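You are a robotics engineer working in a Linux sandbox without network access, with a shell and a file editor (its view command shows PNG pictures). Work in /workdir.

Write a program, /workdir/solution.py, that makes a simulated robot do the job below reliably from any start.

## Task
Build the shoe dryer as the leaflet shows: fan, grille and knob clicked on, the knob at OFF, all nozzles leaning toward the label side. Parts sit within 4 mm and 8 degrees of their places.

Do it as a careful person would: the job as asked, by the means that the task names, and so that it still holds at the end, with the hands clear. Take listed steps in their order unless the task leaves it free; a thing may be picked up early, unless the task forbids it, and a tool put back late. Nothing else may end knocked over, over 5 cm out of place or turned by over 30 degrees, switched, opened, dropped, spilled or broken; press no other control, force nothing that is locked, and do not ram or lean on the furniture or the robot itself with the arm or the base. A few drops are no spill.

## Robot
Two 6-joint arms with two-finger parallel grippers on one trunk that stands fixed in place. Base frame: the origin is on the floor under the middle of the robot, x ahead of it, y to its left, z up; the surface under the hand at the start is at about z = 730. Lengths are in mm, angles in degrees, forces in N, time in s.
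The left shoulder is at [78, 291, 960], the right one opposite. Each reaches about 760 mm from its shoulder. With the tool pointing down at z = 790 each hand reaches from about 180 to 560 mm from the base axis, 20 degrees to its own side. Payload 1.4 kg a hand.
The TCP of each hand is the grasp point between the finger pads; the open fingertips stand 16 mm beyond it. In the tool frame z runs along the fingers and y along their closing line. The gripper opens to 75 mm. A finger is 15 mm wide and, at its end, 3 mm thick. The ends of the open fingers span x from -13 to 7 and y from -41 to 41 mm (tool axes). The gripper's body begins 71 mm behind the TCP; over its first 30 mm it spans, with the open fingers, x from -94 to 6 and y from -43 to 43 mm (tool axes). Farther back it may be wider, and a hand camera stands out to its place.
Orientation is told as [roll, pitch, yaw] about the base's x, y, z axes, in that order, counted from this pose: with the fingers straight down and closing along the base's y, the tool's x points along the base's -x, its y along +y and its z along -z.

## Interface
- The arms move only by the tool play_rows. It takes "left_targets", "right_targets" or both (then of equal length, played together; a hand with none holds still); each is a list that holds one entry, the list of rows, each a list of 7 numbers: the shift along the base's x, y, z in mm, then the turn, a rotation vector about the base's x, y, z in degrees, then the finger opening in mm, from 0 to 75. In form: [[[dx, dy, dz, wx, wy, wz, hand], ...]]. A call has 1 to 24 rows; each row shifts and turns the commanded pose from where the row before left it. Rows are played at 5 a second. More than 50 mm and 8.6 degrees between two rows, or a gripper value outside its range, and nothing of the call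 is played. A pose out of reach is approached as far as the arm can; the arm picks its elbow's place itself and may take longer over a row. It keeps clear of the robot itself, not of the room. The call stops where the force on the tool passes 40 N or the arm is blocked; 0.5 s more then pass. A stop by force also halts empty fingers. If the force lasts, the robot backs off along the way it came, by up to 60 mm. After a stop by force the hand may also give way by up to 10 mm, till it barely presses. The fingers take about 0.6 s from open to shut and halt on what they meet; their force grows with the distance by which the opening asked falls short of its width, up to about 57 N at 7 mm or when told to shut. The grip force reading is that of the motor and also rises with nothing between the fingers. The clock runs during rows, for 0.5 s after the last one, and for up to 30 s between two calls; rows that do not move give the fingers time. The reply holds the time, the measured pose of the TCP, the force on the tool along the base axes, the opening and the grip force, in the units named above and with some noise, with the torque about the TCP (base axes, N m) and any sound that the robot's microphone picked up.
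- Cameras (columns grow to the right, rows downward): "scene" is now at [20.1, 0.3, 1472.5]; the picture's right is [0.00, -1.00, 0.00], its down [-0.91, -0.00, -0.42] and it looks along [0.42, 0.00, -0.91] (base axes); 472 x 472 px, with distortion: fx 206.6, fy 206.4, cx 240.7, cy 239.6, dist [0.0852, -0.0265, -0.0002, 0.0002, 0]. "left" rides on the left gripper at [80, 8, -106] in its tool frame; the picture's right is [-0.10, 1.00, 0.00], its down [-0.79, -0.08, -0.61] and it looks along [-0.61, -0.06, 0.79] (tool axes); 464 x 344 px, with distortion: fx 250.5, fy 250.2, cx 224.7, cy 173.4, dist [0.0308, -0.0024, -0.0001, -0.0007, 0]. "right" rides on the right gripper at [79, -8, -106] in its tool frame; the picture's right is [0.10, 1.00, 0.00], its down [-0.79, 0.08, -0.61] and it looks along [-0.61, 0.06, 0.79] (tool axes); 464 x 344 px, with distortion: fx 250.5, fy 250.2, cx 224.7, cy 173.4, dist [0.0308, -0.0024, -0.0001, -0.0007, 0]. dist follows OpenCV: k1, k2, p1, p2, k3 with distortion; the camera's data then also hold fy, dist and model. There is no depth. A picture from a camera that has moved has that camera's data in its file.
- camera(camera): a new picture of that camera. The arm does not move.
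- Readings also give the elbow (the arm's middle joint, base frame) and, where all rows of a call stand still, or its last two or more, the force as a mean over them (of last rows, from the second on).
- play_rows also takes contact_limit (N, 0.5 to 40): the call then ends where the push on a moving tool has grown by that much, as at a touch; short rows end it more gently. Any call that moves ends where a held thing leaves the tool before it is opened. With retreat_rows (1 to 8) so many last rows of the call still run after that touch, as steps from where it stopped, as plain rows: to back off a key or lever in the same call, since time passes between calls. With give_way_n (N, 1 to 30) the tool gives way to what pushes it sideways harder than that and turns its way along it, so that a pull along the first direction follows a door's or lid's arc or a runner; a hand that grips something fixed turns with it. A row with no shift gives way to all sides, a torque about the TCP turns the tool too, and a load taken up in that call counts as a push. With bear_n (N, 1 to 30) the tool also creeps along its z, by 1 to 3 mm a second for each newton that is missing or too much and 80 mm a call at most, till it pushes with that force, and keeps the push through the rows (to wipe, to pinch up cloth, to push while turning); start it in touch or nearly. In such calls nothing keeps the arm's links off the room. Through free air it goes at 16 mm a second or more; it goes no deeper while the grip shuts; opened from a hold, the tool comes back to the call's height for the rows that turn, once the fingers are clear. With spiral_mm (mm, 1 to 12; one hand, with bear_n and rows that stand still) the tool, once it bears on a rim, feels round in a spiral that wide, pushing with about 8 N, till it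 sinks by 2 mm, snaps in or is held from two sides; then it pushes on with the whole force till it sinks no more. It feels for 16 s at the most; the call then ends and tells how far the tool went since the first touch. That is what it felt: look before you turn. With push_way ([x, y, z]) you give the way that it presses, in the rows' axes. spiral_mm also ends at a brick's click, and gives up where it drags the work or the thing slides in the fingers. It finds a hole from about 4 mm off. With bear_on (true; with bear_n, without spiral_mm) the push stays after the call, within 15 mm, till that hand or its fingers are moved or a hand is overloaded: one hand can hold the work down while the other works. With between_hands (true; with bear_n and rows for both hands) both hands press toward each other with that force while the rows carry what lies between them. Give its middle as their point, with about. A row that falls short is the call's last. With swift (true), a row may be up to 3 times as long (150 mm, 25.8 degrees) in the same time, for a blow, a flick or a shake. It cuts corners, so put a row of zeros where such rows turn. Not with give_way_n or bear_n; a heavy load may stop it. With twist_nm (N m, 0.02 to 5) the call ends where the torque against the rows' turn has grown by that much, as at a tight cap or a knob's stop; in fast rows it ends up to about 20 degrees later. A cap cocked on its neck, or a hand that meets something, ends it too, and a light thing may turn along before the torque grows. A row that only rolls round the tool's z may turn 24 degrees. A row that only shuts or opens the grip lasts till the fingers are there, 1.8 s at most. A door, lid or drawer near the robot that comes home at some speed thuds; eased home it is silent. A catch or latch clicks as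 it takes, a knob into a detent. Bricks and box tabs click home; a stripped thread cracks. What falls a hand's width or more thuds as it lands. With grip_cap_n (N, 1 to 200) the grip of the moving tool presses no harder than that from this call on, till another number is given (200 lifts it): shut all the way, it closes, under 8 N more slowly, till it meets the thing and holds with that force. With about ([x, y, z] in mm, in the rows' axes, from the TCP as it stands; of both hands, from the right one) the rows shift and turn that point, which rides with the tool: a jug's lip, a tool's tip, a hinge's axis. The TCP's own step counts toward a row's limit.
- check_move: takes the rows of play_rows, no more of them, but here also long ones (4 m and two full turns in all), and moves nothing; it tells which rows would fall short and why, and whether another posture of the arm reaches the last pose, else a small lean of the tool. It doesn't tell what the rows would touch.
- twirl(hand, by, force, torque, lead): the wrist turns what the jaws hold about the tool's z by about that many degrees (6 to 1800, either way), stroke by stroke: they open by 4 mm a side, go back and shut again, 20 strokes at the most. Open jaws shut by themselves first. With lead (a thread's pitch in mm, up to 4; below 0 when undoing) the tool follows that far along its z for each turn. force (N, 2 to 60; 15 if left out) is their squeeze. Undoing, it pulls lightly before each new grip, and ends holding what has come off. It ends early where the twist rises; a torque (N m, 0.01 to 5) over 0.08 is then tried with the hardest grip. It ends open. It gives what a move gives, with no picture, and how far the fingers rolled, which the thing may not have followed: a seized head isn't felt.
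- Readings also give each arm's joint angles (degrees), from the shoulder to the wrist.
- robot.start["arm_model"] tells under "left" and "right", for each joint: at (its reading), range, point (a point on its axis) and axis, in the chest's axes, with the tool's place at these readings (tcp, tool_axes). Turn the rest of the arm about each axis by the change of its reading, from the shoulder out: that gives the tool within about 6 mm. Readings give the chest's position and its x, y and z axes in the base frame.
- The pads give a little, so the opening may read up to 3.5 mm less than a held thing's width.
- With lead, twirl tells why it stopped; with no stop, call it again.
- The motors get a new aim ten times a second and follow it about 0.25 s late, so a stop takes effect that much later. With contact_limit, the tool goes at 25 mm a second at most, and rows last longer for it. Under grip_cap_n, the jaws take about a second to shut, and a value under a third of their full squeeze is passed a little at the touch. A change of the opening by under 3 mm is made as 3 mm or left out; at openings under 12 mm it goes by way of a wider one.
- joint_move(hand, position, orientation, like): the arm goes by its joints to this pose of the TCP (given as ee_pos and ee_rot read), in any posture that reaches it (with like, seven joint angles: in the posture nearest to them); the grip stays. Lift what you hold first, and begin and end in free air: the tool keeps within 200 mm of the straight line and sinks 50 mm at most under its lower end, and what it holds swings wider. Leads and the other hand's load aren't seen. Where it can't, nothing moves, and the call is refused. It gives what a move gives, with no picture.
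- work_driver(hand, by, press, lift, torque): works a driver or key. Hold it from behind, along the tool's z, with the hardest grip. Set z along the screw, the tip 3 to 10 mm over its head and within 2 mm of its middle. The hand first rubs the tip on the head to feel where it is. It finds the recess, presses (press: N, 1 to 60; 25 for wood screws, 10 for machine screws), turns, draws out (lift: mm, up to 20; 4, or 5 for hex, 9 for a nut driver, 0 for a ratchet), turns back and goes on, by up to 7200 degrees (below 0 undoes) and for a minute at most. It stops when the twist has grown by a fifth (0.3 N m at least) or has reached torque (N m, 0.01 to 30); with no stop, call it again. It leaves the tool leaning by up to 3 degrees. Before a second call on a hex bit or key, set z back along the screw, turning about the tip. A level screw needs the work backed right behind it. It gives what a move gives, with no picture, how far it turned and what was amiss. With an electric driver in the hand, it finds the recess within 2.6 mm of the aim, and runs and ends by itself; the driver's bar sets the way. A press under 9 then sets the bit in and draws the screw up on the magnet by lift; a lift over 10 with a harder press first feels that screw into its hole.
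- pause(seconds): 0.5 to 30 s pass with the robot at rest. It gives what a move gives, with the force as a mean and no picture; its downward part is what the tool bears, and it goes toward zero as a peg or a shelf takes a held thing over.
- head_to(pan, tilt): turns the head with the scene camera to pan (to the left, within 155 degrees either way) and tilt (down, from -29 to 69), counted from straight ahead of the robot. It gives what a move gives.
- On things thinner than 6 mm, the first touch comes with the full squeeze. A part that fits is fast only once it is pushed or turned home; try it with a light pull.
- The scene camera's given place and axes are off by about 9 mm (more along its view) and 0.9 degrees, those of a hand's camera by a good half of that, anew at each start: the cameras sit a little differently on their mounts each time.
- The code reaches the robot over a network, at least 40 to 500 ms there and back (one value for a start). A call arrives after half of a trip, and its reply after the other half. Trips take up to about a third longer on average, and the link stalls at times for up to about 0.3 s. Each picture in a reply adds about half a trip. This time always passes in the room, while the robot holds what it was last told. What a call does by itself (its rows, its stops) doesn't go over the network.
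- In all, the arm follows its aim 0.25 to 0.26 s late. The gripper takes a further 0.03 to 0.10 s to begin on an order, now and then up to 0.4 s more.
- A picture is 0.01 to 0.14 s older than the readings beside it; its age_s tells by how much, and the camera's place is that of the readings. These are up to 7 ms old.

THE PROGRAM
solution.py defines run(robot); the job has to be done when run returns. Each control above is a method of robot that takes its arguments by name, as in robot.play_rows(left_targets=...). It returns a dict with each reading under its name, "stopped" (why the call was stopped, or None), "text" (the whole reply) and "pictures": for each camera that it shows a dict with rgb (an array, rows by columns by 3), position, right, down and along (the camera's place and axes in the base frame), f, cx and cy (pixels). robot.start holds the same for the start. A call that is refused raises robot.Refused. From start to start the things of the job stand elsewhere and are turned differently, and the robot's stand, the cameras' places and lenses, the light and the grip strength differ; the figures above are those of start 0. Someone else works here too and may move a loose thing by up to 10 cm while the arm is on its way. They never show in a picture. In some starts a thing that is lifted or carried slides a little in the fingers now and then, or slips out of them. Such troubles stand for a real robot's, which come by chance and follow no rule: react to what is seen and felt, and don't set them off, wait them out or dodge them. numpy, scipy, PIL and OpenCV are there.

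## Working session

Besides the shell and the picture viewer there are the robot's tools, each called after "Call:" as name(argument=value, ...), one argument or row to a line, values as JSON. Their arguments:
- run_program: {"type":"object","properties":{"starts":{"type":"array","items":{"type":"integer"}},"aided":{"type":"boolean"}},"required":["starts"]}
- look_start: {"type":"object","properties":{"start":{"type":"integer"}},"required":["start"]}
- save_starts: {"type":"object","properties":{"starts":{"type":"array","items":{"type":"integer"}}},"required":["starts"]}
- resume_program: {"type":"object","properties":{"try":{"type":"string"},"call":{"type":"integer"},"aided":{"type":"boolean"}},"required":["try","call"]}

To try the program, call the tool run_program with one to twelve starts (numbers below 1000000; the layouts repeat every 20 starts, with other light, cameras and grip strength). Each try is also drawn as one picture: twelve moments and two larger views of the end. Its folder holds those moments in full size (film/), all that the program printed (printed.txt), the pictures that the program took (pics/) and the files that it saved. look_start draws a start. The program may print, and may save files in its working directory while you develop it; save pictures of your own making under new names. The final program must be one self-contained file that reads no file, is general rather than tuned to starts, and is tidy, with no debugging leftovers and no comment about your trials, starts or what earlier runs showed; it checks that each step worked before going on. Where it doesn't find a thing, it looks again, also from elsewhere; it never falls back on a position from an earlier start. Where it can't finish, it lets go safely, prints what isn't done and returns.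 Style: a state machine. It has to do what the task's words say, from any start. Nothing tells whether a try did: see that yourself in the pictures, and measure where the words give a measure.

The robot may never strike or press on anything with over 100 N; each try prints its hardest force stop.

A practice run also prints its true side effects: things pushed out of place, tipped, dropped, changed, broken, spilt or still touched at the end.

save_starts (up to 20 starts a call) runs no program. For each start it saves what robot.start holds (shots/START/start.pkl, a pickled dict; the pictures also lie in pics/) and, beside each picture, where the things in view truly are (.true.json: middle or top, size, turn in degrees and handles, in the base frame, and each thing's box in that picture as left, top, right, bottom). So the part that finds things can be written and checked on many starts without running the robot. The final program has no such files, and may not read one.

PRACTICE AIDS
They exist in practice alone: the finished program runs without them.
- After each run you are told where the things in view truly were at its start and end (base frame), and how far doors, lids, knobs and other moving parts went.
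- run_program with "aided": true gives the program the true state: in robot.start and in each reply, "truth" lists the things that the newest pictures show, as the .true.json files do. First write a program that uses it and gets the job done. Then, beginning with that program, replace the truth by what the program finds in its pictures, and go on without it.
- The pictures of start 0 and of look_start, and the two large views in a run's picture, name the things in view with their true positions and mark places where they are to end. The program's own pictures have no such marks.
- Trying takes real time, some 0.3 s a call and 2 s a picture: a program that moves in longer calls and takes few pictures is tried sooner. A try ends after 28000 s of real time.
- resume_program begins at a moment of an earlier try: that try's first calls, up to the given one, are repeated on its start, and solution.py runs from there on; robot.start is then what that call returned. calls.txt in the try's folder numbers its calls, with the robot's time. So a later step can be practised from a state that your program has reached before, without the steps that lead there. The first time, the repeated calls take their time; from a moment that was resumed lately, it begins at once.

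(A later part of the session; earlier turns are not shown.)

```bash
cd /workdir && cat src/c_fixtures.py src/d_vision.py
```

```text
# ---------------------------------------------------------------- the gripper and the fixed things

FULL_OPENING = 75.0
# Sections of a finger: z, front x, back x, inner y at the front, outer y, inner y at the back.
FINGER_SECTIONS = [(-55, 9.29, -94, 3, 22, 3), (-45.33, 6.53, -75, 1.36, 21.7, 5.82),
                   (-20, 6.38, -36.67, 0.25, 11.32, 1.2), (-10.32, 6.26, -28.85, 0.18, 7.49, 0.65),
                   (16, 6.5, -5.08, 0, 2.59, -0.24)]
FINGER_RINGS = np.array([[[front, inner, z], [front, outer, z], [back, outer, z], [back, rear, z]]
                         for z, front, back, inner, outer, rear in FINGER_SECTIONS])


@functools.lru_cache(maxsize=64)
def finger_mesh(opening):
    finger = solid(FINGER_RINGS + [0, opening / 2, 0])
    return Mesh("dark", finger, (finger * [1, -1, 1])[:, ::-1])


def finger_outline(opening):
    """Selects the part of the fingers' silhouette that their mesh describes well."""
    def select(points, rim):
        x, y, z = points.T
        return rim & (z > -53) & (x > -50) & ((z > -33) | (abs(y) > opening / 2 + 10))
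    return select


def gripper_pieces(opening):
    """Convex pieces, in the tool frame, that cover the gripper in its own camera's picture."""
    rings = FINGER_RINGS + [0, opening / 2, 0]
    pieces = [rings[i:i + 2].reshape(-1, 3) * [1, side, 1] for i in range(4) for side in (1, -1)]
    pieces += [box((-100, 11), (side * (opening / 2 - 1), side * (opening / 2 + 26)), (-70, -51)) for side in (1, -1)]
    return pieces + [box((-100, 10), (-46, 46), (-90, -57)), box((-100, 0), (-45, 45), (-150, -85))]


def gripper_beads():
    """Spheres that cover the gripper, and how far each shifts along y with the opening."""
    rings = FINGER_RINGS[::-1]
    finger = [bead_sheet(rings[0, [k, k + 1]], rings[1, [k, k + 1]], 0.3, 4.5) for k in (-1, 1)]
    finger += [bead_sheet(rings[i, [k, k + 1]], rings[i + 1, [k, k + 1]], 1.0, 8) for i in (1, 2, 3) for k in (-1, 1)]
    finger += [bead_sheet([(3, 19, -62), (-88, 19, -62)], [(3, -20, -62), (-88, -20, -62)], 8.5, 13)]
    finger = np.vstack(finger)
    body = [bead_sheet([(-4, -33, -77), (-95, -33, -77)], [(-4, 33, -77), (-95, 33, -77)], 13, 18),
            beads((-88, -20, -95), (-88, 20, -95), 20, 20), beads((-44, 0, -105), (-44, 0, -185), 36, 20),
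            beads((0, 0, -110), (64, 0, -120), 12, 12), beads((85, -8, -115), (85, 8, -115), 26, 16)]
    shifts = np.r_[np.full(len(finger), 0.5), np.full(len(finger), -0.5), np.zeros(sum(map(len, body)))]
    return np.vstack([finger, finger * [1, -1, 1, 1], *body]), shifts


GRIPPER_BEADS, GRIPPER_SHIFTS = gripper_beads()


def arm_beads(side, q):
    """Spheres that cover the arm from the shoulder to the wrist's motors."""
    _, (shoulder, elbow, pitch, swing), outward = arm_chain(side, q)
    links = [(shoulder, elbow, 48, 6), (elbow, pitch, 56, 6), (pitch, pitch + 60 * outward, 42, 2),
             (swing + 45 * outward, swing + 80 * outward, 42, 2)]
    centres = np.concatenate([np.linspace(a, b, count, axis=-2) for a, b, _, count in links], -2)
    return centres, np.concatenate([np.full(count, radius) for _, _, radius, count in links])


TRUNK = Hull(box((-120, 135), (-360, 360), (780, 930)))

# The base's frame lies in the middle of its underside; its label side is -y.
BASE_TOP = 60.0
LARGE_SOCKETS = [(-55.0, 45.0), (55.0, 45.0)]
SMALL_SOCKETS = [(-108.0, -40.0), (108.0, -40.0)]
SOCKET_DEPTH = 20.0
WELL = (-32.0, -38.0)
WELL_RIM = BASE_TOP + 5
KNOB_SHAFT = (44.0, -42.0)


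def base_mesh():
    top = rounded(137.4, 82.4, 20, BASE_TOP)
    wall = [rounded(140, 85, 22.6, z) for z in (8.5, BASE_TOP - 4)]
    floor = BASE_TOP - SOCKET_DEPTH
    holes = [[oval(a - inset, b - inset, z, x, y) for inset, z in ((0, BASE_TOP), (0, floor), (2, floor), (2, floor - 0.1))]
             for a, b, places in ((22.3, 17.3, LARGE_SOCKETS), (17.3, 13.8, SMALL_SOCKETS)) for x, y in places]
    holes.append([oval(r, r, z, *WELL) for r, z in ((25.5, BASE_TOP), (25.5, WELL_RIM), (23, WELL_RIM), (23, 20))])
    shaft = [oval(3, 3, z, *KNOB_SHAFT, count=12) for z in (BASE_TOP, BASE_TOP + 10)]
    foot = solid([rounded(140, 85, 22.6, z) for z in (8.4, 8.5)])
    return Mesh("white", loft(wall + [top]), *map(loft, holes), solid(shaft), foot, plate(top, [h[0] for h in holes]))


# The board's frame lies in the middle of its underside, on the table.
BOARD_SIZE = np.array([420.0, 160.0])
BOARD_TOP = 10.0
BLOCK_TOP = 28.0
BLOCKS = [(side * x, -35.0, a, b) for side in (-1, 1) for x, a, b in ((230.0, 13.8, 10.3), (340.0, 18.9, 13.9))]


def blocks_mesh():
    patches = []
    for x, y, a, b in BLOCKS:
        wall = [rounded(31.8, 25.8, 3, z, x, y, 3) for z in (BOARD_TOP, BLOCK_TOP)]
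        hole = [oval(a * k, b * k, z, x, y, 20) for k, z in ((1, BLOCK_TOP), (1, BOARD_TOP + 1), (0, BOARD_TOP + 1))]
        patches += [solid([wall[0], wall[0] + [0, 0, 0.01]]), loft(wall), loft(hole), plate(wall[1], hole[:1])]
    return Mesh("wood", *patches)


class Fixture:
    """A thing that stays where it is: its meshes for fitting and its solids for keeping clear."""

    def __init__(self, meshes, pieces):
        self.meshes, self.hulls = meshes, [Hull(piece) for piece in pieces]


LEAFLET_SECTION = np.array([(0.0, 0.0), (134.0, 265.0), (193.0, 0.0)])
LEAFLET_CORNERS = np.array([[(x, y, z) for x, z in LEAFLET_SECTION] for y in (-210, 210)], float)
FIXTURES = {
    "base": Fixture([base_mesh()], [np.vstack([rounded(140, 85, 22.6, z) for z in (0, BASE_TOP)])]),
    "board": Fixture([blocks_mesh(), Mesh(None, solid([rounded(419.3, 159.3, 7, z) for z in (0, BOARD_TOP - 0.6)]))],
                     [box((-420, 420), (-160, 160), (-20, BOARD_TOP))]
                     + [box((x - 32, x + 32), (y - 26, y + 26), (0, BLOCK_TOP)) for x, y, _, _ in BLOCKS]),
    "leaflet": Fixture([Mesh("white", solid(list(LEAFLET_CORNERS)))], [LEAFLET_CORNERS.reshape(-1, 3)]),
}
# ---------------------------------------------------------------- pictures and shape fitting


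def ramp(value, low, high):
    return np.clip((value - low) / (high - low), 0, 1)


class Picture:
    """One camera picture with its lens model, its pose T and the pixels that the robot covers."""

    def __init__(self, camera, data, opening=None):
        self.camera, self.opening = camera, opening
        self.raw = np.asarray(data["rgb"])[..., :3]
        self.image = cv2.GaussianBlur(self.raw.astype(np.float32), (0, 0), 0.7)
        self.height, self.width = self.raw.shape[:2]
        self.focal = np.array([data["f"], data.get("fy", data["f"])], float)
        self.middle = np.array([data["cx"], data["cy"]], float)
        self.lens = np.array(data.get("dist", np.zeros(5)), float)
        u, _, v = np.linalg.svd(np.c_[data["right"], data["down"], data["along"]])
        self.told = self.T = pose(u @ v, data["position"])
        self.blind = np.zeros((self.height, self.width), np.uint8)
        self.tones, self.bright, self.joints = {}, None, None

    def pixel(self, points):
        """Projects points given in the camera's frame."""
        flat = points[..., :2] / np.maximum(points[..., 2:], 1.0)
        x, y = flat[..., 0], flat[..., 1]
        k1, k2, p1, p2 = self.lens[:4]
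        r = np.minimum(x * x + y * y, 2.6)
        gain = 1 + k1 * r + k2 * r * r
        bent = np.stack([x * gain + 2 * p1 * x * y + p2 * (r + 2 * x * x),
                         y * gain + p1 * (r + 2 * y * y) + 2 * p2 * x * y], -1)
        return bent * self.focal + self.middle

    def project(self, points):
        return self.pixel(move(inv(self.T), points))

    def on_level(self, uv, z):
        """Where the rays through pixels meet the level plane at height z."""
        uv = np.asarray(uv, float)
        ray = np.concatenate([(uv - self.middle) / self.focal, np.ones(uv.shape[:-1] + (1,))], -1) * 100
        for _ in range(6):
            ray[..., :2] += (uv - self.pixel(ray)) / self.focal * 90
        ray = ray @ self.T[:3, :3].T
        return self.T[:3, 3] + ray * ((z - self.T[2, 3]) / np.minimum(ray[..., 2:], -1.0))

    @staticmethod
    def sample(image, uv):
        return cv2.remap(image, uv.astype(np.float32), None, cv2.INTER_LINEAR, borderMode=cv2.BORDER_REPLICATE)

    def sees(self, uv, border=2):
        inside = ((uv > border) & (uv < [self.width - 1 - border, self.height - 1 - border])).all(-1)
        index = np.round(uv * inside[..., None]).astype(int)
        return inside & (self.blind[index[..., 1], index[..., 0]] == 0)

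    def cover(self, T, pieces, grow=0):
        """Mask of convex pieces whose frame has the pose T in the camera."""
        mask = np.zeros_like(self.blind)
        for piece in pieces:
            points = move(T, piece)
            points = points[points[:, 2] > 5]
            if len(points) > 2:
                uv = np.clip(self.pixel(points), -4000, 4000)
                cv2.fillConvexPoly(mask, cv2.convexHull(np.round(uv * 8).astype(np.int32)), 1, shift=3)
        return cv2.dilate(mask, np.ones((2 * grow + 1,) * 2, np.uint8)) if grow else mask

    def cover_beads(self, centres, radii):
        """Mask of spheres in the room."""
        mask, centres = np.zeros_like(self.blind), move(inv(self.T), centres)
        for centre, radius in zip(centres, radii):
            if centre[2] > radius / 2 and norm(centre[:2]) < 1.7 * centre[2] + 2 * radius:
                rim = unit(oval(1, 1, 0, count=12) @ turn_onto(UP, centre).T) * radius + centre
                mask |= self.cover(np.eye(4), [rim])
        return mask

    def white_at(self, points):
        """The colour of the brighter pixels among those that show these points."""
        uv = self.project(points)
        colours = self.sample(self.image, uv[None])[0][self.sees(uv)]
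        return np.median(colours[colours[:, 1] >= np.percentile(colours[:, 1], 60)], 0)

    def shade(self, white):
        """Works out how much each pixel is like each colour of the job."""
        light = np.log((self.image + 4) / (white + 4)).astype(np.float32)
        red, blue = light[..., 0] - light[..., 1], light[..., 2] - light[..., 1]
        bright, warm = np.exp(light[..., 1]), red - blue
        neutral, orange = ramp(warm, 0.25, 0.08) * ramp(warm, -0.55, -0.3), ramp(red, 0.36, 0.56)
        self.bright = bright
        self.tones = {"white": neutral * ramp(bright, 0.45, 0.75), "dark": neutral * ramp(bright, 0.95, 0.65),
                      "orange": orange, "blue": ramp(warm, -0.3, -0.7),
                      "wood": ramp(-blue - red, -0.02, 0.1) * ramp(warm, 0.2, 0.35) * (1 - orange)}

    def find_edges(self, uv, normals, rim, reach, colour):
        """Offset along each normal to the likeliest edge, and that edge's strength."""
        offsets = np.arange(-np.ceil(reach) - 2, np.ceil(reach) + 2.1, 0.5)
        line = uv[:, None] + normals[:, None] * offsets[:, None]
        along = (normals[:, ::-1] * [1, -1])[:, None]
        colours = sum(self.sample(self.image, line + k * along) for k in (-1, 0, 1)) / 3
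        slope = norm(colours[:, 2:] - colours[:, :-2])
        before, here, after = slope[:, 2:-4], slope[:, 3:-3], slope[:, 4:-2]
        offsets = offsets[4:-4]
        score = (here >= before) & (here > after) & self.sees(line[:, 4:-4])
        score = score * np.sqrt(here) * np.exp(-0.5 * (offsets / (0.6 * reach)) ** 2)
        fitting = np.ones_like(score)
        if colour in self.tones:
            tone = self.sample(self.tones[colour], line)
            fitting = np.where(rim[:, None], ramp(tone[:, :-8] - tone[:, 8:], -0.1, 0.3), 1)
        rows, best = np.arange(len(uv)), (score * fitting).argmax(1)
        before, here, after = before[rows, best], here[rows, best], after[rows, best]
        offset = offsets[best] + 0.25 * (before - after) / np.minimum(before - 2 * here + after, -1e-3)
        return offset, here * fitting[rows, best] * (score[rows, best] > 0)


class Match:
    """The edges of meshes, posed at T in a picture's camera, paired with edges of the picture."""

    def __init__(self, picture, meshes, T, reach, others=(), select=None, spacing=3.0):
        self.picture = picture
        eye, rows = inv(T)[:3, 3], []
        for mesh in meshes:
            points, normals, rim = mesh.outline(eye, spacing / picture.focal[0])
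            in_camera = move(T, points)
            uv = picture.pixel(in_camera)
            use = picture.sees(uv) & (in_camera[:, 2] > 20)
            if select is not None:
                use &= select(points, rim)
            for other, place in [*others, *((m, T) for m in meshes if m is not mesh)]:
                back = inv(place)
                use[use] = ~other.hides(back[:3, 3], move(back, in_camera[use]))
            self.last = mesh.last[0][use], mesh.last[1][use]  # DEV
            if use.any():
                uv, rim = uv[use], rim[use]
                across = unit(picture.pixel(move(T, points[use] + 0.3 * normals[use])) - uv)
                offset, strength = picture.find_edges(uv, across, rim, reach, mesh.colour)
                rows.append(np.c_[points[use], across, uv + across * offset[:, None], ramp(strength, 3, 13), rim])
        table = np.vstack(rows) if rows else np.zeros((0, 9))
        self.points, self.across, self.found = table[:, :3], table[:, 3:5], table[:, 5:7]
        self.weight, self.rim = table[:, 7], table[:, 8] > 0

    def miss(self, T):
        return dot(self.across, self.picture.pixel(move(T, self.points)) - self.found)

    def slopes(self, T):
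        """How each miss changes with a small twist of the meshes' frame."""
        points = move(T, self.points)
        pull = self.across * self.picture.focal / points[:, 2:]
        pull = np.c_[pull, -dot(pull, points[:, :2]) / points[:, 2]] @ T[:3, :3]
        return np.c_[pull, np.radians(np.cross(self.points, pull))]

    def hits(self, T, within=1.0):
        """How well each silhouette point lies on an edge of the picture."""
        return (ramp(self.weight, 0, 0.3) * (abs(self.miss(T)) < within))[self.rim]


class Fit:
    """Refines the pose of meshes against the edges of one or more views.

    A view is (picture, pose of the outer frame in its camera, other meshes posed in that camera,
    slack), where slack is how far that camera's place may be off. The doubt is a covariance of
    twists of the meshes' own frame about the prior pose.
    """

    def __init__(self, views, meshes, start, doubt, reaches, prior=None, select=None):
        self.T, prior = start, start if prior is None else prior
        stiffness = np.linalg.inv(doubt)
        slips = np.zeros((len(views), 3))
        for reach in reaches:
            matches = [Match(picture, meshes, shifted(frame @ self.T, slip), reach, others, select)
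                       for (picture, frame, others, _), slip in zip(views, slips)]
            for sharpen in (3, 5, 8):
                self._improve(views, matches, slips, max(0.4, reach / sharpen), prior, stiffness)
        self.hits = [match.hits(shifted(view[1] @ self.T, slip)) for view, match, slip in zip(views, matches, slips)]
        self.count = sum(map(len, self.hits))
        self.quality = sum(map(np.sum, self.hits)) / max(self.count, 1)
        self.doubt = np.linalg.inv(self.information + stiffness)

    def _improve(self, views, matches, slips, sigma, prior, stiffness):
        self.information, gradient, couplings = np.zeros((6, 6)), np.zeros(6), []
        for (_, frame, _, slack), match, slip in zip(views, matches, slips):
            T = shifted(frame @ self.T, slip)
            miss, slopes = match.miss(T), match.slopes(T)
            weight = match.weight / (1 + (miss / sigma) ** 2) ** 1.5 / (2 * sigma) ** 2
            slopes = np.c_[slopes, slopes[:, :3] @ T[:3, :3].T]
            H, g = slopes.T @ (slopes * weight[:, None]), slopes.T @ (weight * miss)
            give = np.linalg.inv(H[6:, 6:] + np.eye(3) / slack ** 2)
            own = give @ (g[6:] + slip / slack ** 2)
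            self.information += H[:6, :6] - H[:6, 6:] @ give @ H[6:, :6]
            gradient += g[:6] - H[:6, 6:] @ own
            couplings.append((own, give @ H[6:, :6]))
        step = -np.linalg.solve(self.information + stiffness, gradient + stiffness @ untwist(inv(prior) @ self.T))
        self.T = self.T @ twist(step)
        for slip, (own, coupling) in zip(slips, couplings):
            slip -= own + coupling @ step


def spread(*sigmas):
    return np.diag(np.array(sigmas, float) ** 2)


def spread_about(point, *sigmas):
    """Covariance of twists whose turns go about a point."""
    lever = np.eye(6)
    lever[:3, 3:] = np.radians(np.cross(point, np.eye(3)).T)
    return lever @ spread(*sigmas) @ lever.T


def outline_scores(picture, meshes, T, poses, blur=2.5):
    """For poses near T: how steeply each mesh's colour falls off across its silhouette."""
    scores = []
    for mesh in meshes:
        points, normals, rim = mesh.outline(inv(T)[:3, 3], 7 / picture.focal[0])
        use = rim & (move(T, points)[:, 2] > 20)
        points, normals = points[use], normals[use]
        if len(points):
            across = unit(picture.pixel(move(T, points + 0.3 * normals)) - picture.pixel(move(T, points)))
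            tone = cv2.GaussianBlur(picture.tones[mesh.colour], (0, 0), blur)
            slope = np.dstack([cv2.Sobel(tone, cv2.CV_32F, 1, 0), cv2.Sobel(tone, cv2.CV_32F, 0, 1)]) * blur / 8
            slope[picture.blind > 0] = 0
            found = cv2.remap(slope, picture.pixel(move(poses, points)).astype(np.float32), None, cv2.INTER_LINEAR)
            scores.append(np.tanh(-dot(found, across) / 0.12).sum(1))
    return sum(scores, np.zeros(len(poses)))


def search_pose(picture, meshes, T, doubt, rng, rounds=3, count=1500):
    """The pose about T, within the doubt, whose silhouette suits the picture best."""
    best, scale = np.zeros((1, 6)), 1.0
    for _ in range(rounds):
        noise = rng.multivariate_normal(np.zeros(6), doubt, count, method="eigh")
        tries = np.vstack([best, best[rng.integers(len(best), size=count)] + scale * noise])
        scores = outline_scores(picture, meshes, T, T @ twist(tries), 1.5 + 2.5 * scale)
        best, scale = tries[np.argsort(-scores)[:12]], scale * 0.4
    return T @ twist(best[0])
```

```bash
cd /workdir && cat src/e_rig.py src/g_world.py src/h_arm.py src/i_eyes.py
```

```text
# ---------------------------------------------------------------- calibration

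TABLE_LEVEL = 730.0
MIDDLE_POSTURE = np.array([0.0, 30.0, 80.0, 70.0, 0.0, 0.0])
WANDER = np.array([0.08, 0.08, 0.12, 0.17, 0.17, 0.17])


def gravity_levers(side, q):
    """The hand's lever arms about the shoulder, the elbow and the two wrist joints, near 1 in size."""
    T, places, swing_axis = arm_chain(side, q)
    middle = T[..., :3, 3] - T[..., :3, :3] @ [40, 0, 100]
    axes = [rz(q[..., 0])[..., 1]] * 3 + [swing_axis]
    return np.stack([-np.cross(axis, middle - place)[..., 2] / scale
                     for axis, place, scale in zip(axes, places, (400, 300, 100, 70))], -1)


class Rig:
    """A Kalman filter for the arms' errors, the scene camera's error and the fixtures' places.

    Each arm has joint offsets, sag gains, play in the wrist, a twist of its root, a twist of its
    hand, and further joint offsets that wander with the posture.
    """

    SIZE = 76
    ARM = {"left": slice(0, 30), "right": slice(30, 60)}
    SCENE = slice(60, 66)
    LEVEL = 66
    PLACE = {"base": slice(67, 70), "board": slice(70, 73), "leaflet": slice(73, 76)}
    ARM_GUESS = np.r_[np.zeros(6), 0.5, 0, 0.4, 0.2, 0.12, 0.12, 0, 0, 0, 0, -0.8, 0, np.zeros(12)]
    ARM_DOUBT = np.r_[0.7, 0.7, 0.9, 2.5, 2.5, 2.5, 0.3, 0.4, 0.4, 0.4, 0.1, 0.1,
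                      4, 3, 4, 0.35, 0.6, 0.1, 1, 1, 1, 0.2, 0.2, 0.1, WANDER]
    PLACE_DOUBT = np.array([14.0, 14.0, 3.0])

    def __init__(self, start):
        self.state = np.r_[self.ARM_GUESS, self.ARM_GUESS, np.zeros(6), TABLE_LEVEL, np.tile([3000.0, 0, 0], 3)]
        self.doubt = spread(*self.ARM_DOUBT, *self.ARM_DOUBT, 5, 5, 10, 0.6, 0.6, 0.6, 1.5, *np.tile(self.PLACE_DOUBT, 3))
        self.last_joints = {side: np.full(6, 1e3) for side in SIDE}
        self.told_mount = {side: inv(read_pose(start, side)) @ Picture(side, start["pictures"][side]).told for side in SIDE}
        self.mount = dict(self.told_mount)

    def put(self, name, place):
        """Sets a fixture's x, y and heading anew, with the doubt of a rough search."""
        where = self.PLACE[name]
        self.state[where] = place
        self.doubt[where, :] = self.doubt[:, where] = 0
        self.doubt[where, where] = spread(*self.PLACE_DOUBT)

    @property
    def level(self):
        return self.state[self.LEVEL]

    def place(self, name, state=None):
        state = self.state if state is None else state
        x, y, turn = np.moveaxis(state[..., self.PLACE[name]], -1, 0)
        return pose(rz(turn), np.stack([x, y, state[..., self.LEVEL] + BOARD_TOP * (name == "base")], -1))

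    def _memory(self, side, q):
        return np.exp(-norm((q - self.last_joints[side]) * [1, 1, 1, 0.5, 0.4, 0.3]) / 25)

    def _ends(self, side, arm):
        """The twists before and after the chain of joints. In a middle posture the offsets hardly shift the tool."""
        shift = forward(side, MIDDLE_POSTURE + arm[..., :6])[..., :3, 3] - forward(side, MIDDLE_POSTURE)[:3, 3]
        root = pose(p=arm_root(side))
        return shifted(root @ twist(arm[..., 12:18]) @ inv(root), -shift), twist(arm[..., 18:24])

    def _give(self, side, q, arm):
        """The joints' errors that depend on the posture."""
        levers = gravity_levers(side, q + arm[..., :6])
        give = arm[..., 24:] * self._memory(side, q)[..., None]
        give[..., 1:5] += arm[..., 6:10] * levers
        give[..., 3:5] += arm[..., 10:12] * np.tanh(8 * levers[..., 2:])
        return give

    def tool(self, side, q, state=None):
        """The tool's true pose at these joint readings."""
        arm = (self.state if state is None else state)[..., self.ARM[side]]
        root, hand = self._ends(side, arm)
        return root @ forward(side, q + arm[..., :6] + self._give(side, q, arm)) @ hand

    def aim(self, side, T, rough=False):
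        """The joint readings at which the tool truly has the pose T."""
        arm = self.state[self.ARM[side]]
        root, hand = self._ends(side, arm)
        q = inverse(side, inv(root) @ T @ inv(hand)) - arm[:6]
        return q if rough else q - self._give(side, q - self._give(side, q, arm), arm)

    def links(self, side, q):
        """Spheres round the arm's links at these joint readings."""
        arm = self.state[self.ARM[side]]
        centres, radii = arm_beads(side, q + arm[:6])
        return move(self._ends(side, arm)[0], centres), radii

    def camera(self, picture, state=None):
        state = self.state if state is None else state
        if picture.camera == "scene":
            return picture.told @ twist(state[..., self.SCENE])
        return self.tool(picture.camera, picture.joints, state) @ self.mount[picture.camera]

    def fit_mount(self, side, pictures, rng=None):
        """Finds where a hand's camera sits from the fingers in its pictures; with rng, from scratch."""
        opening = round(float(np.median([picture.opening for picture in pictures])), 1)
        fingers, bare = [finger_mesh(opening)], [copy.copy(picture) for picture in pictures]
        for picture in bare:
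            picture.blind = np.zeros_like(picture.blind)
        told, doubt = inv(self.told_mount[side]), spread(6, 4, 7, 0.4, 0.4, 0.4)
        start = search_pose(bare[0], fingers, told, doubt, rng) if rng else inv(self.mount[side])
        fit = Fit([(picture, np.eye(4), (), 0.03) for picture in bare], fingers, start, doubt,
                  (6, 4, 3, 2), told, finger_outline(opening))
        if fit.quality > 0.5:
            self.mount[side] = inv(fit.T)
        return fit.quality > 0.5

    def drift(self, picture):
        """Lets the wandering offsets fade as the arm has moved to this picture's posture."""
        if picture.camera in SIDE:
            where = slice(self.ARM[picture.camera].stop - 6, self.ARM[picture.camera].stop)
            kept = min(self._memory(picture.camera, picture.joints), 0.97)
            self.state[where] *= kept
            self.doubt[where, :] *= kept
            self.doubt[:, where] *= kept
            self.doubt[where, where] += (1 - kept ** 2) * spread(*WANDER)
            self.last_joints[picture.camera] = picture.joints

    def observe(self, picture, name, others, rng):
        """Learns from a fixture in a picture. Tells whether it was where expected, or None if out of view."""
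        states = self.state + np.vstack([np.zeros(self.SIZE), 0.01 * np.eye(self.SIZE)])
        seen = inv(self.camera(picture, states)) @ self.place(name, states)
        slopes = untwist(inv(seen[0]) @ seen[1:]).T / 0.01
        coarse = 3 if picture.camera == "scene" or name == "leaflet" else 1
        meshes, T = FIXTURES[name].meshes, seen[0]
        sample = Match(picture, meshes[:1], T, 2, others, spacing=6)
        if len(sample.points) < 20:
            return None
        noise = spread_about(sample.points.mean(0), *coarse * np.array([0.3, 0.3, 0.4, 0.1, 0.1, 0.07]))
        doubt = slopes @ self.doubt @ slopes.T + noise
        pull = sample.slopes(T)
        blur = np.sqrt(np.percentile(dot(pull @ doubt, pull), 90))
        start = search_pose(picture, meshes[:1], T, 2 * doubt, rng) if blur > 1.5 else T
        fit = Fit([(picture, np.eye(4), others, 0.01)], meshes, start, doubt, (6, 4, 3, 2, 2), T)
        change = untwist(inv(T) @ fit.T)
        surprise = change @ np.linalg.solve(doubt, change)
        self.note = name, fit.count, *np.round([fit.quality, surprise, blur], 2).tolist()  # DEV
        if fit.count < 30:
            return None
        if fit.quality < 0.45 or surprise > 45:
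            return False
        gain = self.doubt @ slopes.T @ np.linalg.inv(doubt)
        self.state += gain @ change
        self.doubt -= gain @ (doubt - fit.doubt) @ gain.T
        self.doubt = (self.doubt + self.doubt.T) / 2
        return True


# ---------------------------------------------------------------- the table seen from above

PLAN_STEP = 4.0
PLAN_X = np.arange(100, 1000, PLAN_STEP)
PLAN_Y = np.arange(-760, 760, PLAN_STEP)


def plan_points(z):
    x, y = np.meshgrid(PLAN_X, PLAN_Y, indexing="ij")
    return np.dstack([x, y, z + 0 * x])


def search_plan(picture, tone, z, patches, turns):
    """Place and heading at which weighted level polygons suit a tone of the picture best."""
    uv = picture.project(plan_points(z))
    plan = ((picture.sample(tone, uv) - 0.5) * picture.sees(uv)).astype(np.float32)
    half = int(max(norm(polygon[:, :2]).max() for polygon, _ in patches) / PLAN_STEP) + 1
    best = (-np.inf,)
    for turn in turns:
        pattern = np.zeros((2 * half + 1,) * 2, np.float32)
        for polygon, weight in patches:
            corners = (polygon @ rz(turn).T)[:, 1::-1] / PLAN_STEP + half
            cv2.fillConvexPoly(pattern, np.round(corners * 8).astype(np.int32), weight, shift=3)
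        _, score, _, (column, row) = cv2.minMaxLoc(cv2.filter2D(plan, -1, pattern, borderType=cv2.BORDER_CONSTANT))
        best = max(best, (score, PLAN_X[row], PLAN_Y[column], turn))
    return np.array(best[1:])


def search_base(picture, level):
    holes = [(oval(20, 15, 0, *at), -5) for at in LARGE_SOCKETS] + [(oval(15, 12, 0, *at), -5) for at in SMALL_SOCKETS]
    patches = [(rounded(172, 117, 40, 0), -1.5), (rounded(144, 89, 23, 0), 0), (rounded(136, 81, 20, 0), 1),
               (oval(21, 21, 0, *WELL), -2), *holes]
    whiteness = picture.tones["white"] * ramp(picture.bright, 0.6, 0.9)
    return search_plan(picture, whiteness, level + BOARD_TOP + BASE_TOP, patches, np.arange(-180, 180, 3))


def search_board(picture, level):
    patches = [(rounded(450, 190, 5, 0), 1), (rounded(420, 160, 5, 0), -1), (rounded(390, 130, 5, 0), 0)]
    patches += [(rounded(32, 26, 3, 0, x, y), 2) for x, y, _, _ in BLOCKS]
    wood = 0.5 + (picture.tones["wood"] - 0.5) * (1 - picture.tones["white"]) * (1 - picture.tones["dark"])
    return search_plan(picture, wood, level + BOARD_TOP + 4, patches, np.r_[-110:-69:2, 70:111:2])


def search_leaflet(picture, level):
    patches = [(rounded(50, 245, 2, 0, 15), -1.5), (rounded(35, 212, 2, 0, 35), 1)]
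    paper = 0.5 + (picture.tones["white"] - picture.tones["wood"]) / 2
    return search_plan(picture, paper, level, patches, np.arange(-24, 25, 2))
# ---------------------------------------------------------------- keeping clear


class World:
    """The table, the fixtures and the parts, as obstacles."""

    REACH = 60.0

    def __init__(self, rig):
        self.rig, self.parts = rig, []
        self.unknown_below = TABLE_LEVEL + 150

    def solids(self, skip=()):
        """Every obstacle as (owner, pose, hull)."""
        found = [("trunk", np.eye(4), TRUNK)]
        for name, fixture in FIXTURES.items():
            T = self.rig.place(name)
            found += [(name, T, hull) for hull in fixture.hulls]
        found += [(part, part.T, hull) for part in self.parts if part.T is not None for hull in part.kind.hulls]
        return [solid for solid in found if solid[0] not in skip]

    def ground(self, points):
        """Height of the table or the board under points."""
        on_board = (abs(move(inv(self.rig.place("board")), points)[..., :2]) < BOARD_SIZE).all(-1)
        return self.rig.level + BOARD_TOP * on_board

    def room(self, centres, radii, solids):
        """For each set of spheres, the gap to the nearest obstacle; gaps over REACH are not told apart."""
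        floor = max(self.rig.level, self.unknown_below)
        gaps = np.minimum((centres[..., 2] - radii).min(-1) - floor, self.REACH)
        lows, highs = (centres - radii[:, None]).min(-2), (centres + radii[:, None]).max(-2)
        for owner, T, hull in solids:
            corners = move(T, hull.verts)
            low, high = corners.min(0), corners.max(0)
            sets = np.flatnonzero(np.maximum(low - highs, lows - high).max(-1) < gaps)
            if len(sets):
                apart = np.maximum(low - centres[sets], centres[sets] - high).max(-1) - radii
                rows, columns = np.nonzero(apart < gaps[sets, None])
                points = move(inv(T), centres[sets[rows], columns])
                distance = hull.distance(points)
                if owner == "base":
                    distance = base_distance(points, distance)
                np.minimum.at(gaps, sets[rows], distance - radii[columns])
        return gaps

    def clearance(self, side, q, opening, solids, load=None):
        """Gap between the obstacles and an arm in postures q, with a load's spheres in the tool frame."""
        spheres = GRIPPER_BEADS + np.outer(GRIPPER_SHIFTS * opening, [0, 1, 0, 0])
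        if load is not None:
            spheres = np.vstack([spheres, load])
        centres, radii = self.rig.links(side, q)
        centres = np.concatenate([move(self.rig.tool(side, q), spheres[:, :3]), centres[:, 3:]], 1)
        return self.room(centres, np.r_[spheres[:, 3], radii[3:]], solids)

    def in_sight(self, eyes, target, solids):
        """Which eyes have a free line to the target."""
        line = target + (eyes - target)[:, None] * np.linspace(0.12, 1, 16)[:, None]
        gaps = np.full(len(eyes), np.inf)
        for _, T, hull in solids:
            gaps = np.minimum(gaps, hull.distance(move(inv(T), line)).min(-1))
        return gaps > 4


def base_distance(points, to_box):
    """Adds the well, its rim and the knob's shaft to the distance from the base's box."""
    from_well, height = norm(points[:, :2] - WELL), points[:, 2]
    rim = np.maximum(abs(from_well - 24) - 1.5, height - WELL_RIM)
    shaft = np.maximum(norm(points[:, :2] - KNOB_SHAFT) - 3, height - BASE_TOP - 11)
    return np.minimum(np.minimum(rim, shaft), np.maximum(to_box, 21 - from_well))


def joint_path(corners):
    """Postures along straight lines in joint space, close enough for clearance tests."""
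    path = [corners[0][None]]
    for a, b in zip(corners, corners[1:]):
        count = int(norm((b - a) * [9, 9, 8, 4.5, 3.5, 2.2]) / 16) + 2
        path.append(np.linspace(a, b, count)[1:])
    return np.vstack(path)


def plan_path(world, side, start, goal, opening, solids, load, rng):
    """A joint path that keeps well clear of everything, except near its two ends."""
    ends = np.array([start, goal])
    end_gaps, end_tools = world.clearance(side, ends, opening, solids, load), world.rig.tool(side, ends)

    def is_clear(path, margin):
        for stride in (4, 1):
            away = [norm((path[::stride] - end) * [7, 7, 6, 4, 3, 2]) for end in ends]
            needed = np.minimum(*(gap - 1 + 0.2 * far for gap, far in zip(end_gaps, away)))
            if (world.clearance(side, path[::stride], opening, solids, load) < np.minimum(needed, margin)).any():
                return False
        return True

    def raised(i, count):
        inward = unit((arm_root(side) - end_tools[i, :3, 3]) * [1, 1, 0])
        shift = (rng.uniform(10, 190, (count, 1)) * UP + rng.uniform(-10, 130, (count, 1)) * inward
                 + rng.normal(0, 15, (count, 3)) - rng.uniform(0, 50, (count, 1)) * end_tools[i, :3, 2])
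        return np.clip(world.rig.aim(side, shifted(end_tools[i], shift)), JOINT_LOW + 4, JOINT_HIGH - 4)

    firsts, lasts = raised(0, 60), raised(1, 60)
    routes = [[start, goal]] + [[start, a, b, goal] for a, b in zip(firsts, lasts)]
    routes += [[start, a + share * (b - a), goal] for a, b, share in zip(firsts, lasts, rng.uniform(0, 1, 40))]
    paths = sorted(map(joint_path, routes), key=len)
    for margin in (22, 12):
        for path in paths:
            if is_clear(path, margin):
                return path
    return None
# ---------------------------------------------------------------- moving an arm


class Setback(Exception):
    """A step did not work; the state machine decides what to do next."""


PARKED = np.array([42.0, -4.0, 96.0, 70.0, 0.0, 0.0])


class Arm:
    """Moves one arm to true poses, through the calibration and round the obstacles."""

    def __init__(self, robot, world, side, rng):
        self.robot, self.world, self.rig, self.side, self.rng = robot, world, world.rig, side, rng
        self.reply, self.opening = robot.start, FULL_OPENING
        self.held = None

    @property
    def joints(self):
        return inverse(self.side, read_pose(self.reply, self.side))

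    @property
    def tool(self):
        return self.rig.tool(self.side, self.joints)

    @property
    def width(self):
        return self.reply[self.side + "_grip_width"]

    def play(self, steps, **options):
        """Plays steps of shift and turn at the present opening; tells why they were cut short, if so."""
        rows = [[*map(float, step), float(self.opening)] for step in steps]
        for first in range(0, len(rows), 24):
            self.reply = self.robot.play_rows(**{self.side + "_targets": [rows[first:first + 24]]}, **options)
            if self.reply["stopped"]:
                print('  stopped', self.side, self.reply["time_s"], self.reply["stopped"])  # DEV
                return self.reply["stopped"]
        return None

    def follow(self, tools, pace, rest=1, **options):
        """Goes through true tool poses in rows of at most pace mm, then rests for some rows."""
        poses = np.concatenate([read_pose(self.reply, self.side)[None], forward(self.side, self.rig.aim(self.side, tools))])
        steps = step_between(poses[:-1], poses[1:])
        marks = np.r_[0, np.cumsum(np.maximum(norm(steps[:, :3]) / pace, norm(steps[:, 3:]) / min(7.5, pace / 3)))]
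        at = np.linspace(0, marks[-1], int(marks[-1]) + 2)
        i = np.clip(np.searchsorted(marks, at) - 1, 0, len(steps) - 1)
        poses = stepped(poses[i], steps[i] * ((at - marks[i]) / (np.diff(marks)[i] + 1e-9))[:, None])
        return self.play([*step_between(poses[:-1], poses[1:]), *np.zeros((rest, 6))], **options)

    def glide(self, goal, pace=15, **options):
        """Moves the tool in a straight line."""
        start = self.tool
        step = step_between(start, goal)
        shares = np.linspace(0, 1, int(norm(step) / 15) + 2)[1:, None]
        return self.follow(stepped(start, shares * step), pace, **options)

    def settle(self, goal, within=0.8, point=(0, 0, 0), tries=4):
        """Corrects what friction and sag leave, till a point of the tool is near enough to its goal."""
        for _ in range(tries):
            error = step_between(self.tool, goal)
            if norm(move(goal, point) - move(self.tool, point)) < within and norm(error[3:]) < 1.2 * within:
                break
            self.follow(goal[None], 10)

    def travel(self, goal, skip=()):
        """Goes to a tool pose along a planned path."""
        load = None if self.held is None else self.held.spheres()
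        width = self.opening if self.held is None else self.width
        end = self.rig.aim(self.side, goal)
        path = plan_path(self.world, self.side, self.joints, end, width, self.world.solids(skip), load, self.rng)
        if path is None:
            raise Setback("no free path")
        stopped = self.follow(self.rig.tool(self.side, path[1:]), 42 if self.held is None else 30, rest=2)
        if stopped:
            raise Setback("a move was stopped: " + str(stopped))

    def park(self):
        goal = PARKED * [SIDE[self.side], 1, 1, 1, 1, 1]
        if abs(self.joints - goal).max() > 8:
            self.travel(self.rig.tool(self.side, goal))

    def set_opening(self, opening, rows=2, **options):
        self.opening = float(np.clip(opening, 0, FULL_OPENING))
        self.play(np.zeros((rows, 6)), **options)

    def viewpoints(self, target, distances, dips=(35, 88), count=2500):
        """Random reachable tool poses whose camera shows the target clear of the fingers."""
        uniform = functools.partial(self.rng.uniform, size=count)
        way = rz(uniform(-180, 180)) @ ry(uniform(*dips))
        facing = way @ rx(uniform(-75, 75)) @ np.array([[0, 0, 1], [1, 0, 0], [0, 1, 0.0]]) @ rx(uniform(-19, -11))
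        cameras = pose(facing, target - way[..., 0] * uniform(*distances)[:, None])
        tools = cameras @ inv(self.rig.mount[self.side])
        postures = self.rig.aim(self.side, tools, rough=True)
        good = joint_room(postures) > 6
        return tools[good], postures[good], cameras[good, :3, 3]

    def go_view(self, target, distances, cost, dips=(35, 88), skip=()):
        """Travels to the free viewpoint that costs least; tells whether there was one."""
        tools, postures, eyes = self.viewpoints(target, distances, dips)
        solids = self.world.solids()
        sights = self.world.solids(skip)
        for chunk in np.array_split(np.argsort(cost(postures, eyes)), max(1, len(tools) // 16)):
            if len(chunk):
                free = self.world.clearance(self.side, postures[chunk], FULL_OPENING, solids) > 25
                for i in chunk[free & self.world.in_sight(eyes[chunk], target, sights)][:2]:
                    with contextlib.suppress(Setback):
                        self.travel(tools[i])
                        return True
        return False
# ---------------------------------------------------------------- looking


class Eyes:
    """Takes pictures, masks the robot in them, and keeps the calibration up to date from them."""

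    def __init__(self, robot, world, arms, rng):
        self.robot, self.world, self.rig, self.arms, self.rng = robot, world, world.rig, arms, rng
        self.white = {}

    def shoot(self, camera):
        picture = Picture(camera, self.robot.camera(camera=camera)["pictures"][camera])
        picture.postures = {side: arm.joints for side, arm in self.arms.items() if side != camera}
        if camera in SIDE:
            picture.opening = self.arms[camera].width
            picture.joints = inverse(camera, picture.told @ inv(self.rig.told_mount[camera]))
        self.prepare(picture)
        return picture

    def prepare(self, picture):
        """Gives a picture its best known pose, its mask and its tones."""
        picture.T = self.rig.camera(picture)
        edges = [np.linspace(a, b, 40) for a, b in itertools.combinations(TRUNK.verts, 2)]
        blind = picture.cover(inv(picture.T), [np.vstack(edges)])
        for side, q in picture.postures.items():
            hand = move(self.rig.tool(side, q), [(-30, y, z) for y in (-35, 35) for z in (-15, -70)] + [(-44, 0, -150), (70, 0, -112)])
            blind |= picture.cover_beads(*self.rig.links(side, q)) | picture.cover_beads(hand, np.full(len(hand), 60))
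        if picture.camera in SIDE:
            blind |= picture.cover(inv(self.rig.mount[picture.camera]), gripper_pieces(picture.opening), grow=3)
        picture.blind = blind
        if picture.camera in self.white:
            picture.shade(self.white[picture.camera])

    def balance(self, picture):
        """Takes a camera's white from the top of the base."""
        top = box(np.arange(-110, 111, 10), np.arange(-60, 61, 10), [BASE_TOP])
        self.white[picture.camera] = picture.white_at(move(self.rig.place("base"), top))
        picture.shade(self.white[picture.camera])

    def screens(self, picture, skip=()):
        """The meshes that can hide things in a picture, posed in its camera."""
        back = inv(picture.T)
        found = [(FIXTURES[name].meshes[0], back @ self.rig.place(name)) for name in ("base", "board") if name not in skip]
        return found + [(part.kind.meshes[0], back @ part.T) for part in self.world.parts
                        if part.T is not None and part not in skip]

    def learn(self, picture, names=("base", "board"), more=()):
        """Updates the calibration from the fixtures in a picture; tells for each whether it fitted."""
        self.rig.drift(picture)
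        results = {}
        for name in names:
            results[name] = self.rig.observe(picture, name, [*self.screens(picture, [name]), *more], self.rng)
            picture.T = self.rig.camera(picture)
            if results[name] is not None: picture.notes = getattr(picture, 'notes', []) + [(results[name], *self.rig.note)]  # DEV
        return results

    def find_fixtures(self):
        """Finds the base, the board and the leaflet in a new picture of the scene camera."""
        picture = self.shoot("scene")
        middle = plan_points(self.rig.level + BASE_TOP)[40:150:2, 100:280:2].reshape(-1, 3)
        uv = picture.project(middle)
        colours = picture.sample(picture.image, uv[None])[0][picture.sees(uv)]
        picture.shade(np.median(colours[np.argsort(colours.min(1))[-len(colours) // 20:]], 0))
        self.rig.put("base", search_base(picture, self.rig.level))
        self.balance(picture)
        self.rig.put("board", search_board(picture, self.rig.level))
        self.rig.put("leaflet", search_leaflet(picture, self.rig.level))
        return picture, self.learn(picture, ("board", "base", "leaflet"))

    def survey(self, side):
        """Pictures of the base and of this arm's half of the table, from postures that differ widely."""
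        arm, pictures = self.arms[side], []
        base, board = self.rig.place("base")[:3, 3], self.rig.place("board")[:3, 3]
        spots = [(-110, 60), (-90, 260), (-60, 440), (130, 420), (170, 200), (20, 250)]
        targets = [base + BASE_TOP * UP] * 3 + [board + [x, y * SIDE[side], 25] for x, y in spots]

        def cost(postures, eyes):
            novelty = [norm((postures - picture.joints) * [1, 1, 1, 1, 1, 0.6]) for picture in pictures]
            return norm(eyes - target) / 6 + 0.1 * abs(postures[:, 5]) - np.min([*novelty, np.full(len(eyes), 55)], 0)

        for target in targets:
            if not arm.go_view(target, (220, 460), cost, (40, 88), skip=["base", "board"]):
                continue
            picture = self.shoot(side)
            if not pictures:
                self.balance(picture)
                if not self.rig.fit_mount(side, [picture], self.rng):
                    continue
                self.prepare(picture)
            self.learn(picture)
            pictures.append(picture)
        return pictures

    def review(self, pictures):
        """Goes through the survey's pictures once more, now that the estimates are close."""
        for picture in pictures:
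            self.rig.last_joints = {side: np.full(6, 1e3) for side in SIDE}
            self.prepare(picture)
            self.learn(picture, ("board", "base", "leaflet") if picture.camera == "scene" else ("base", "board"))
```

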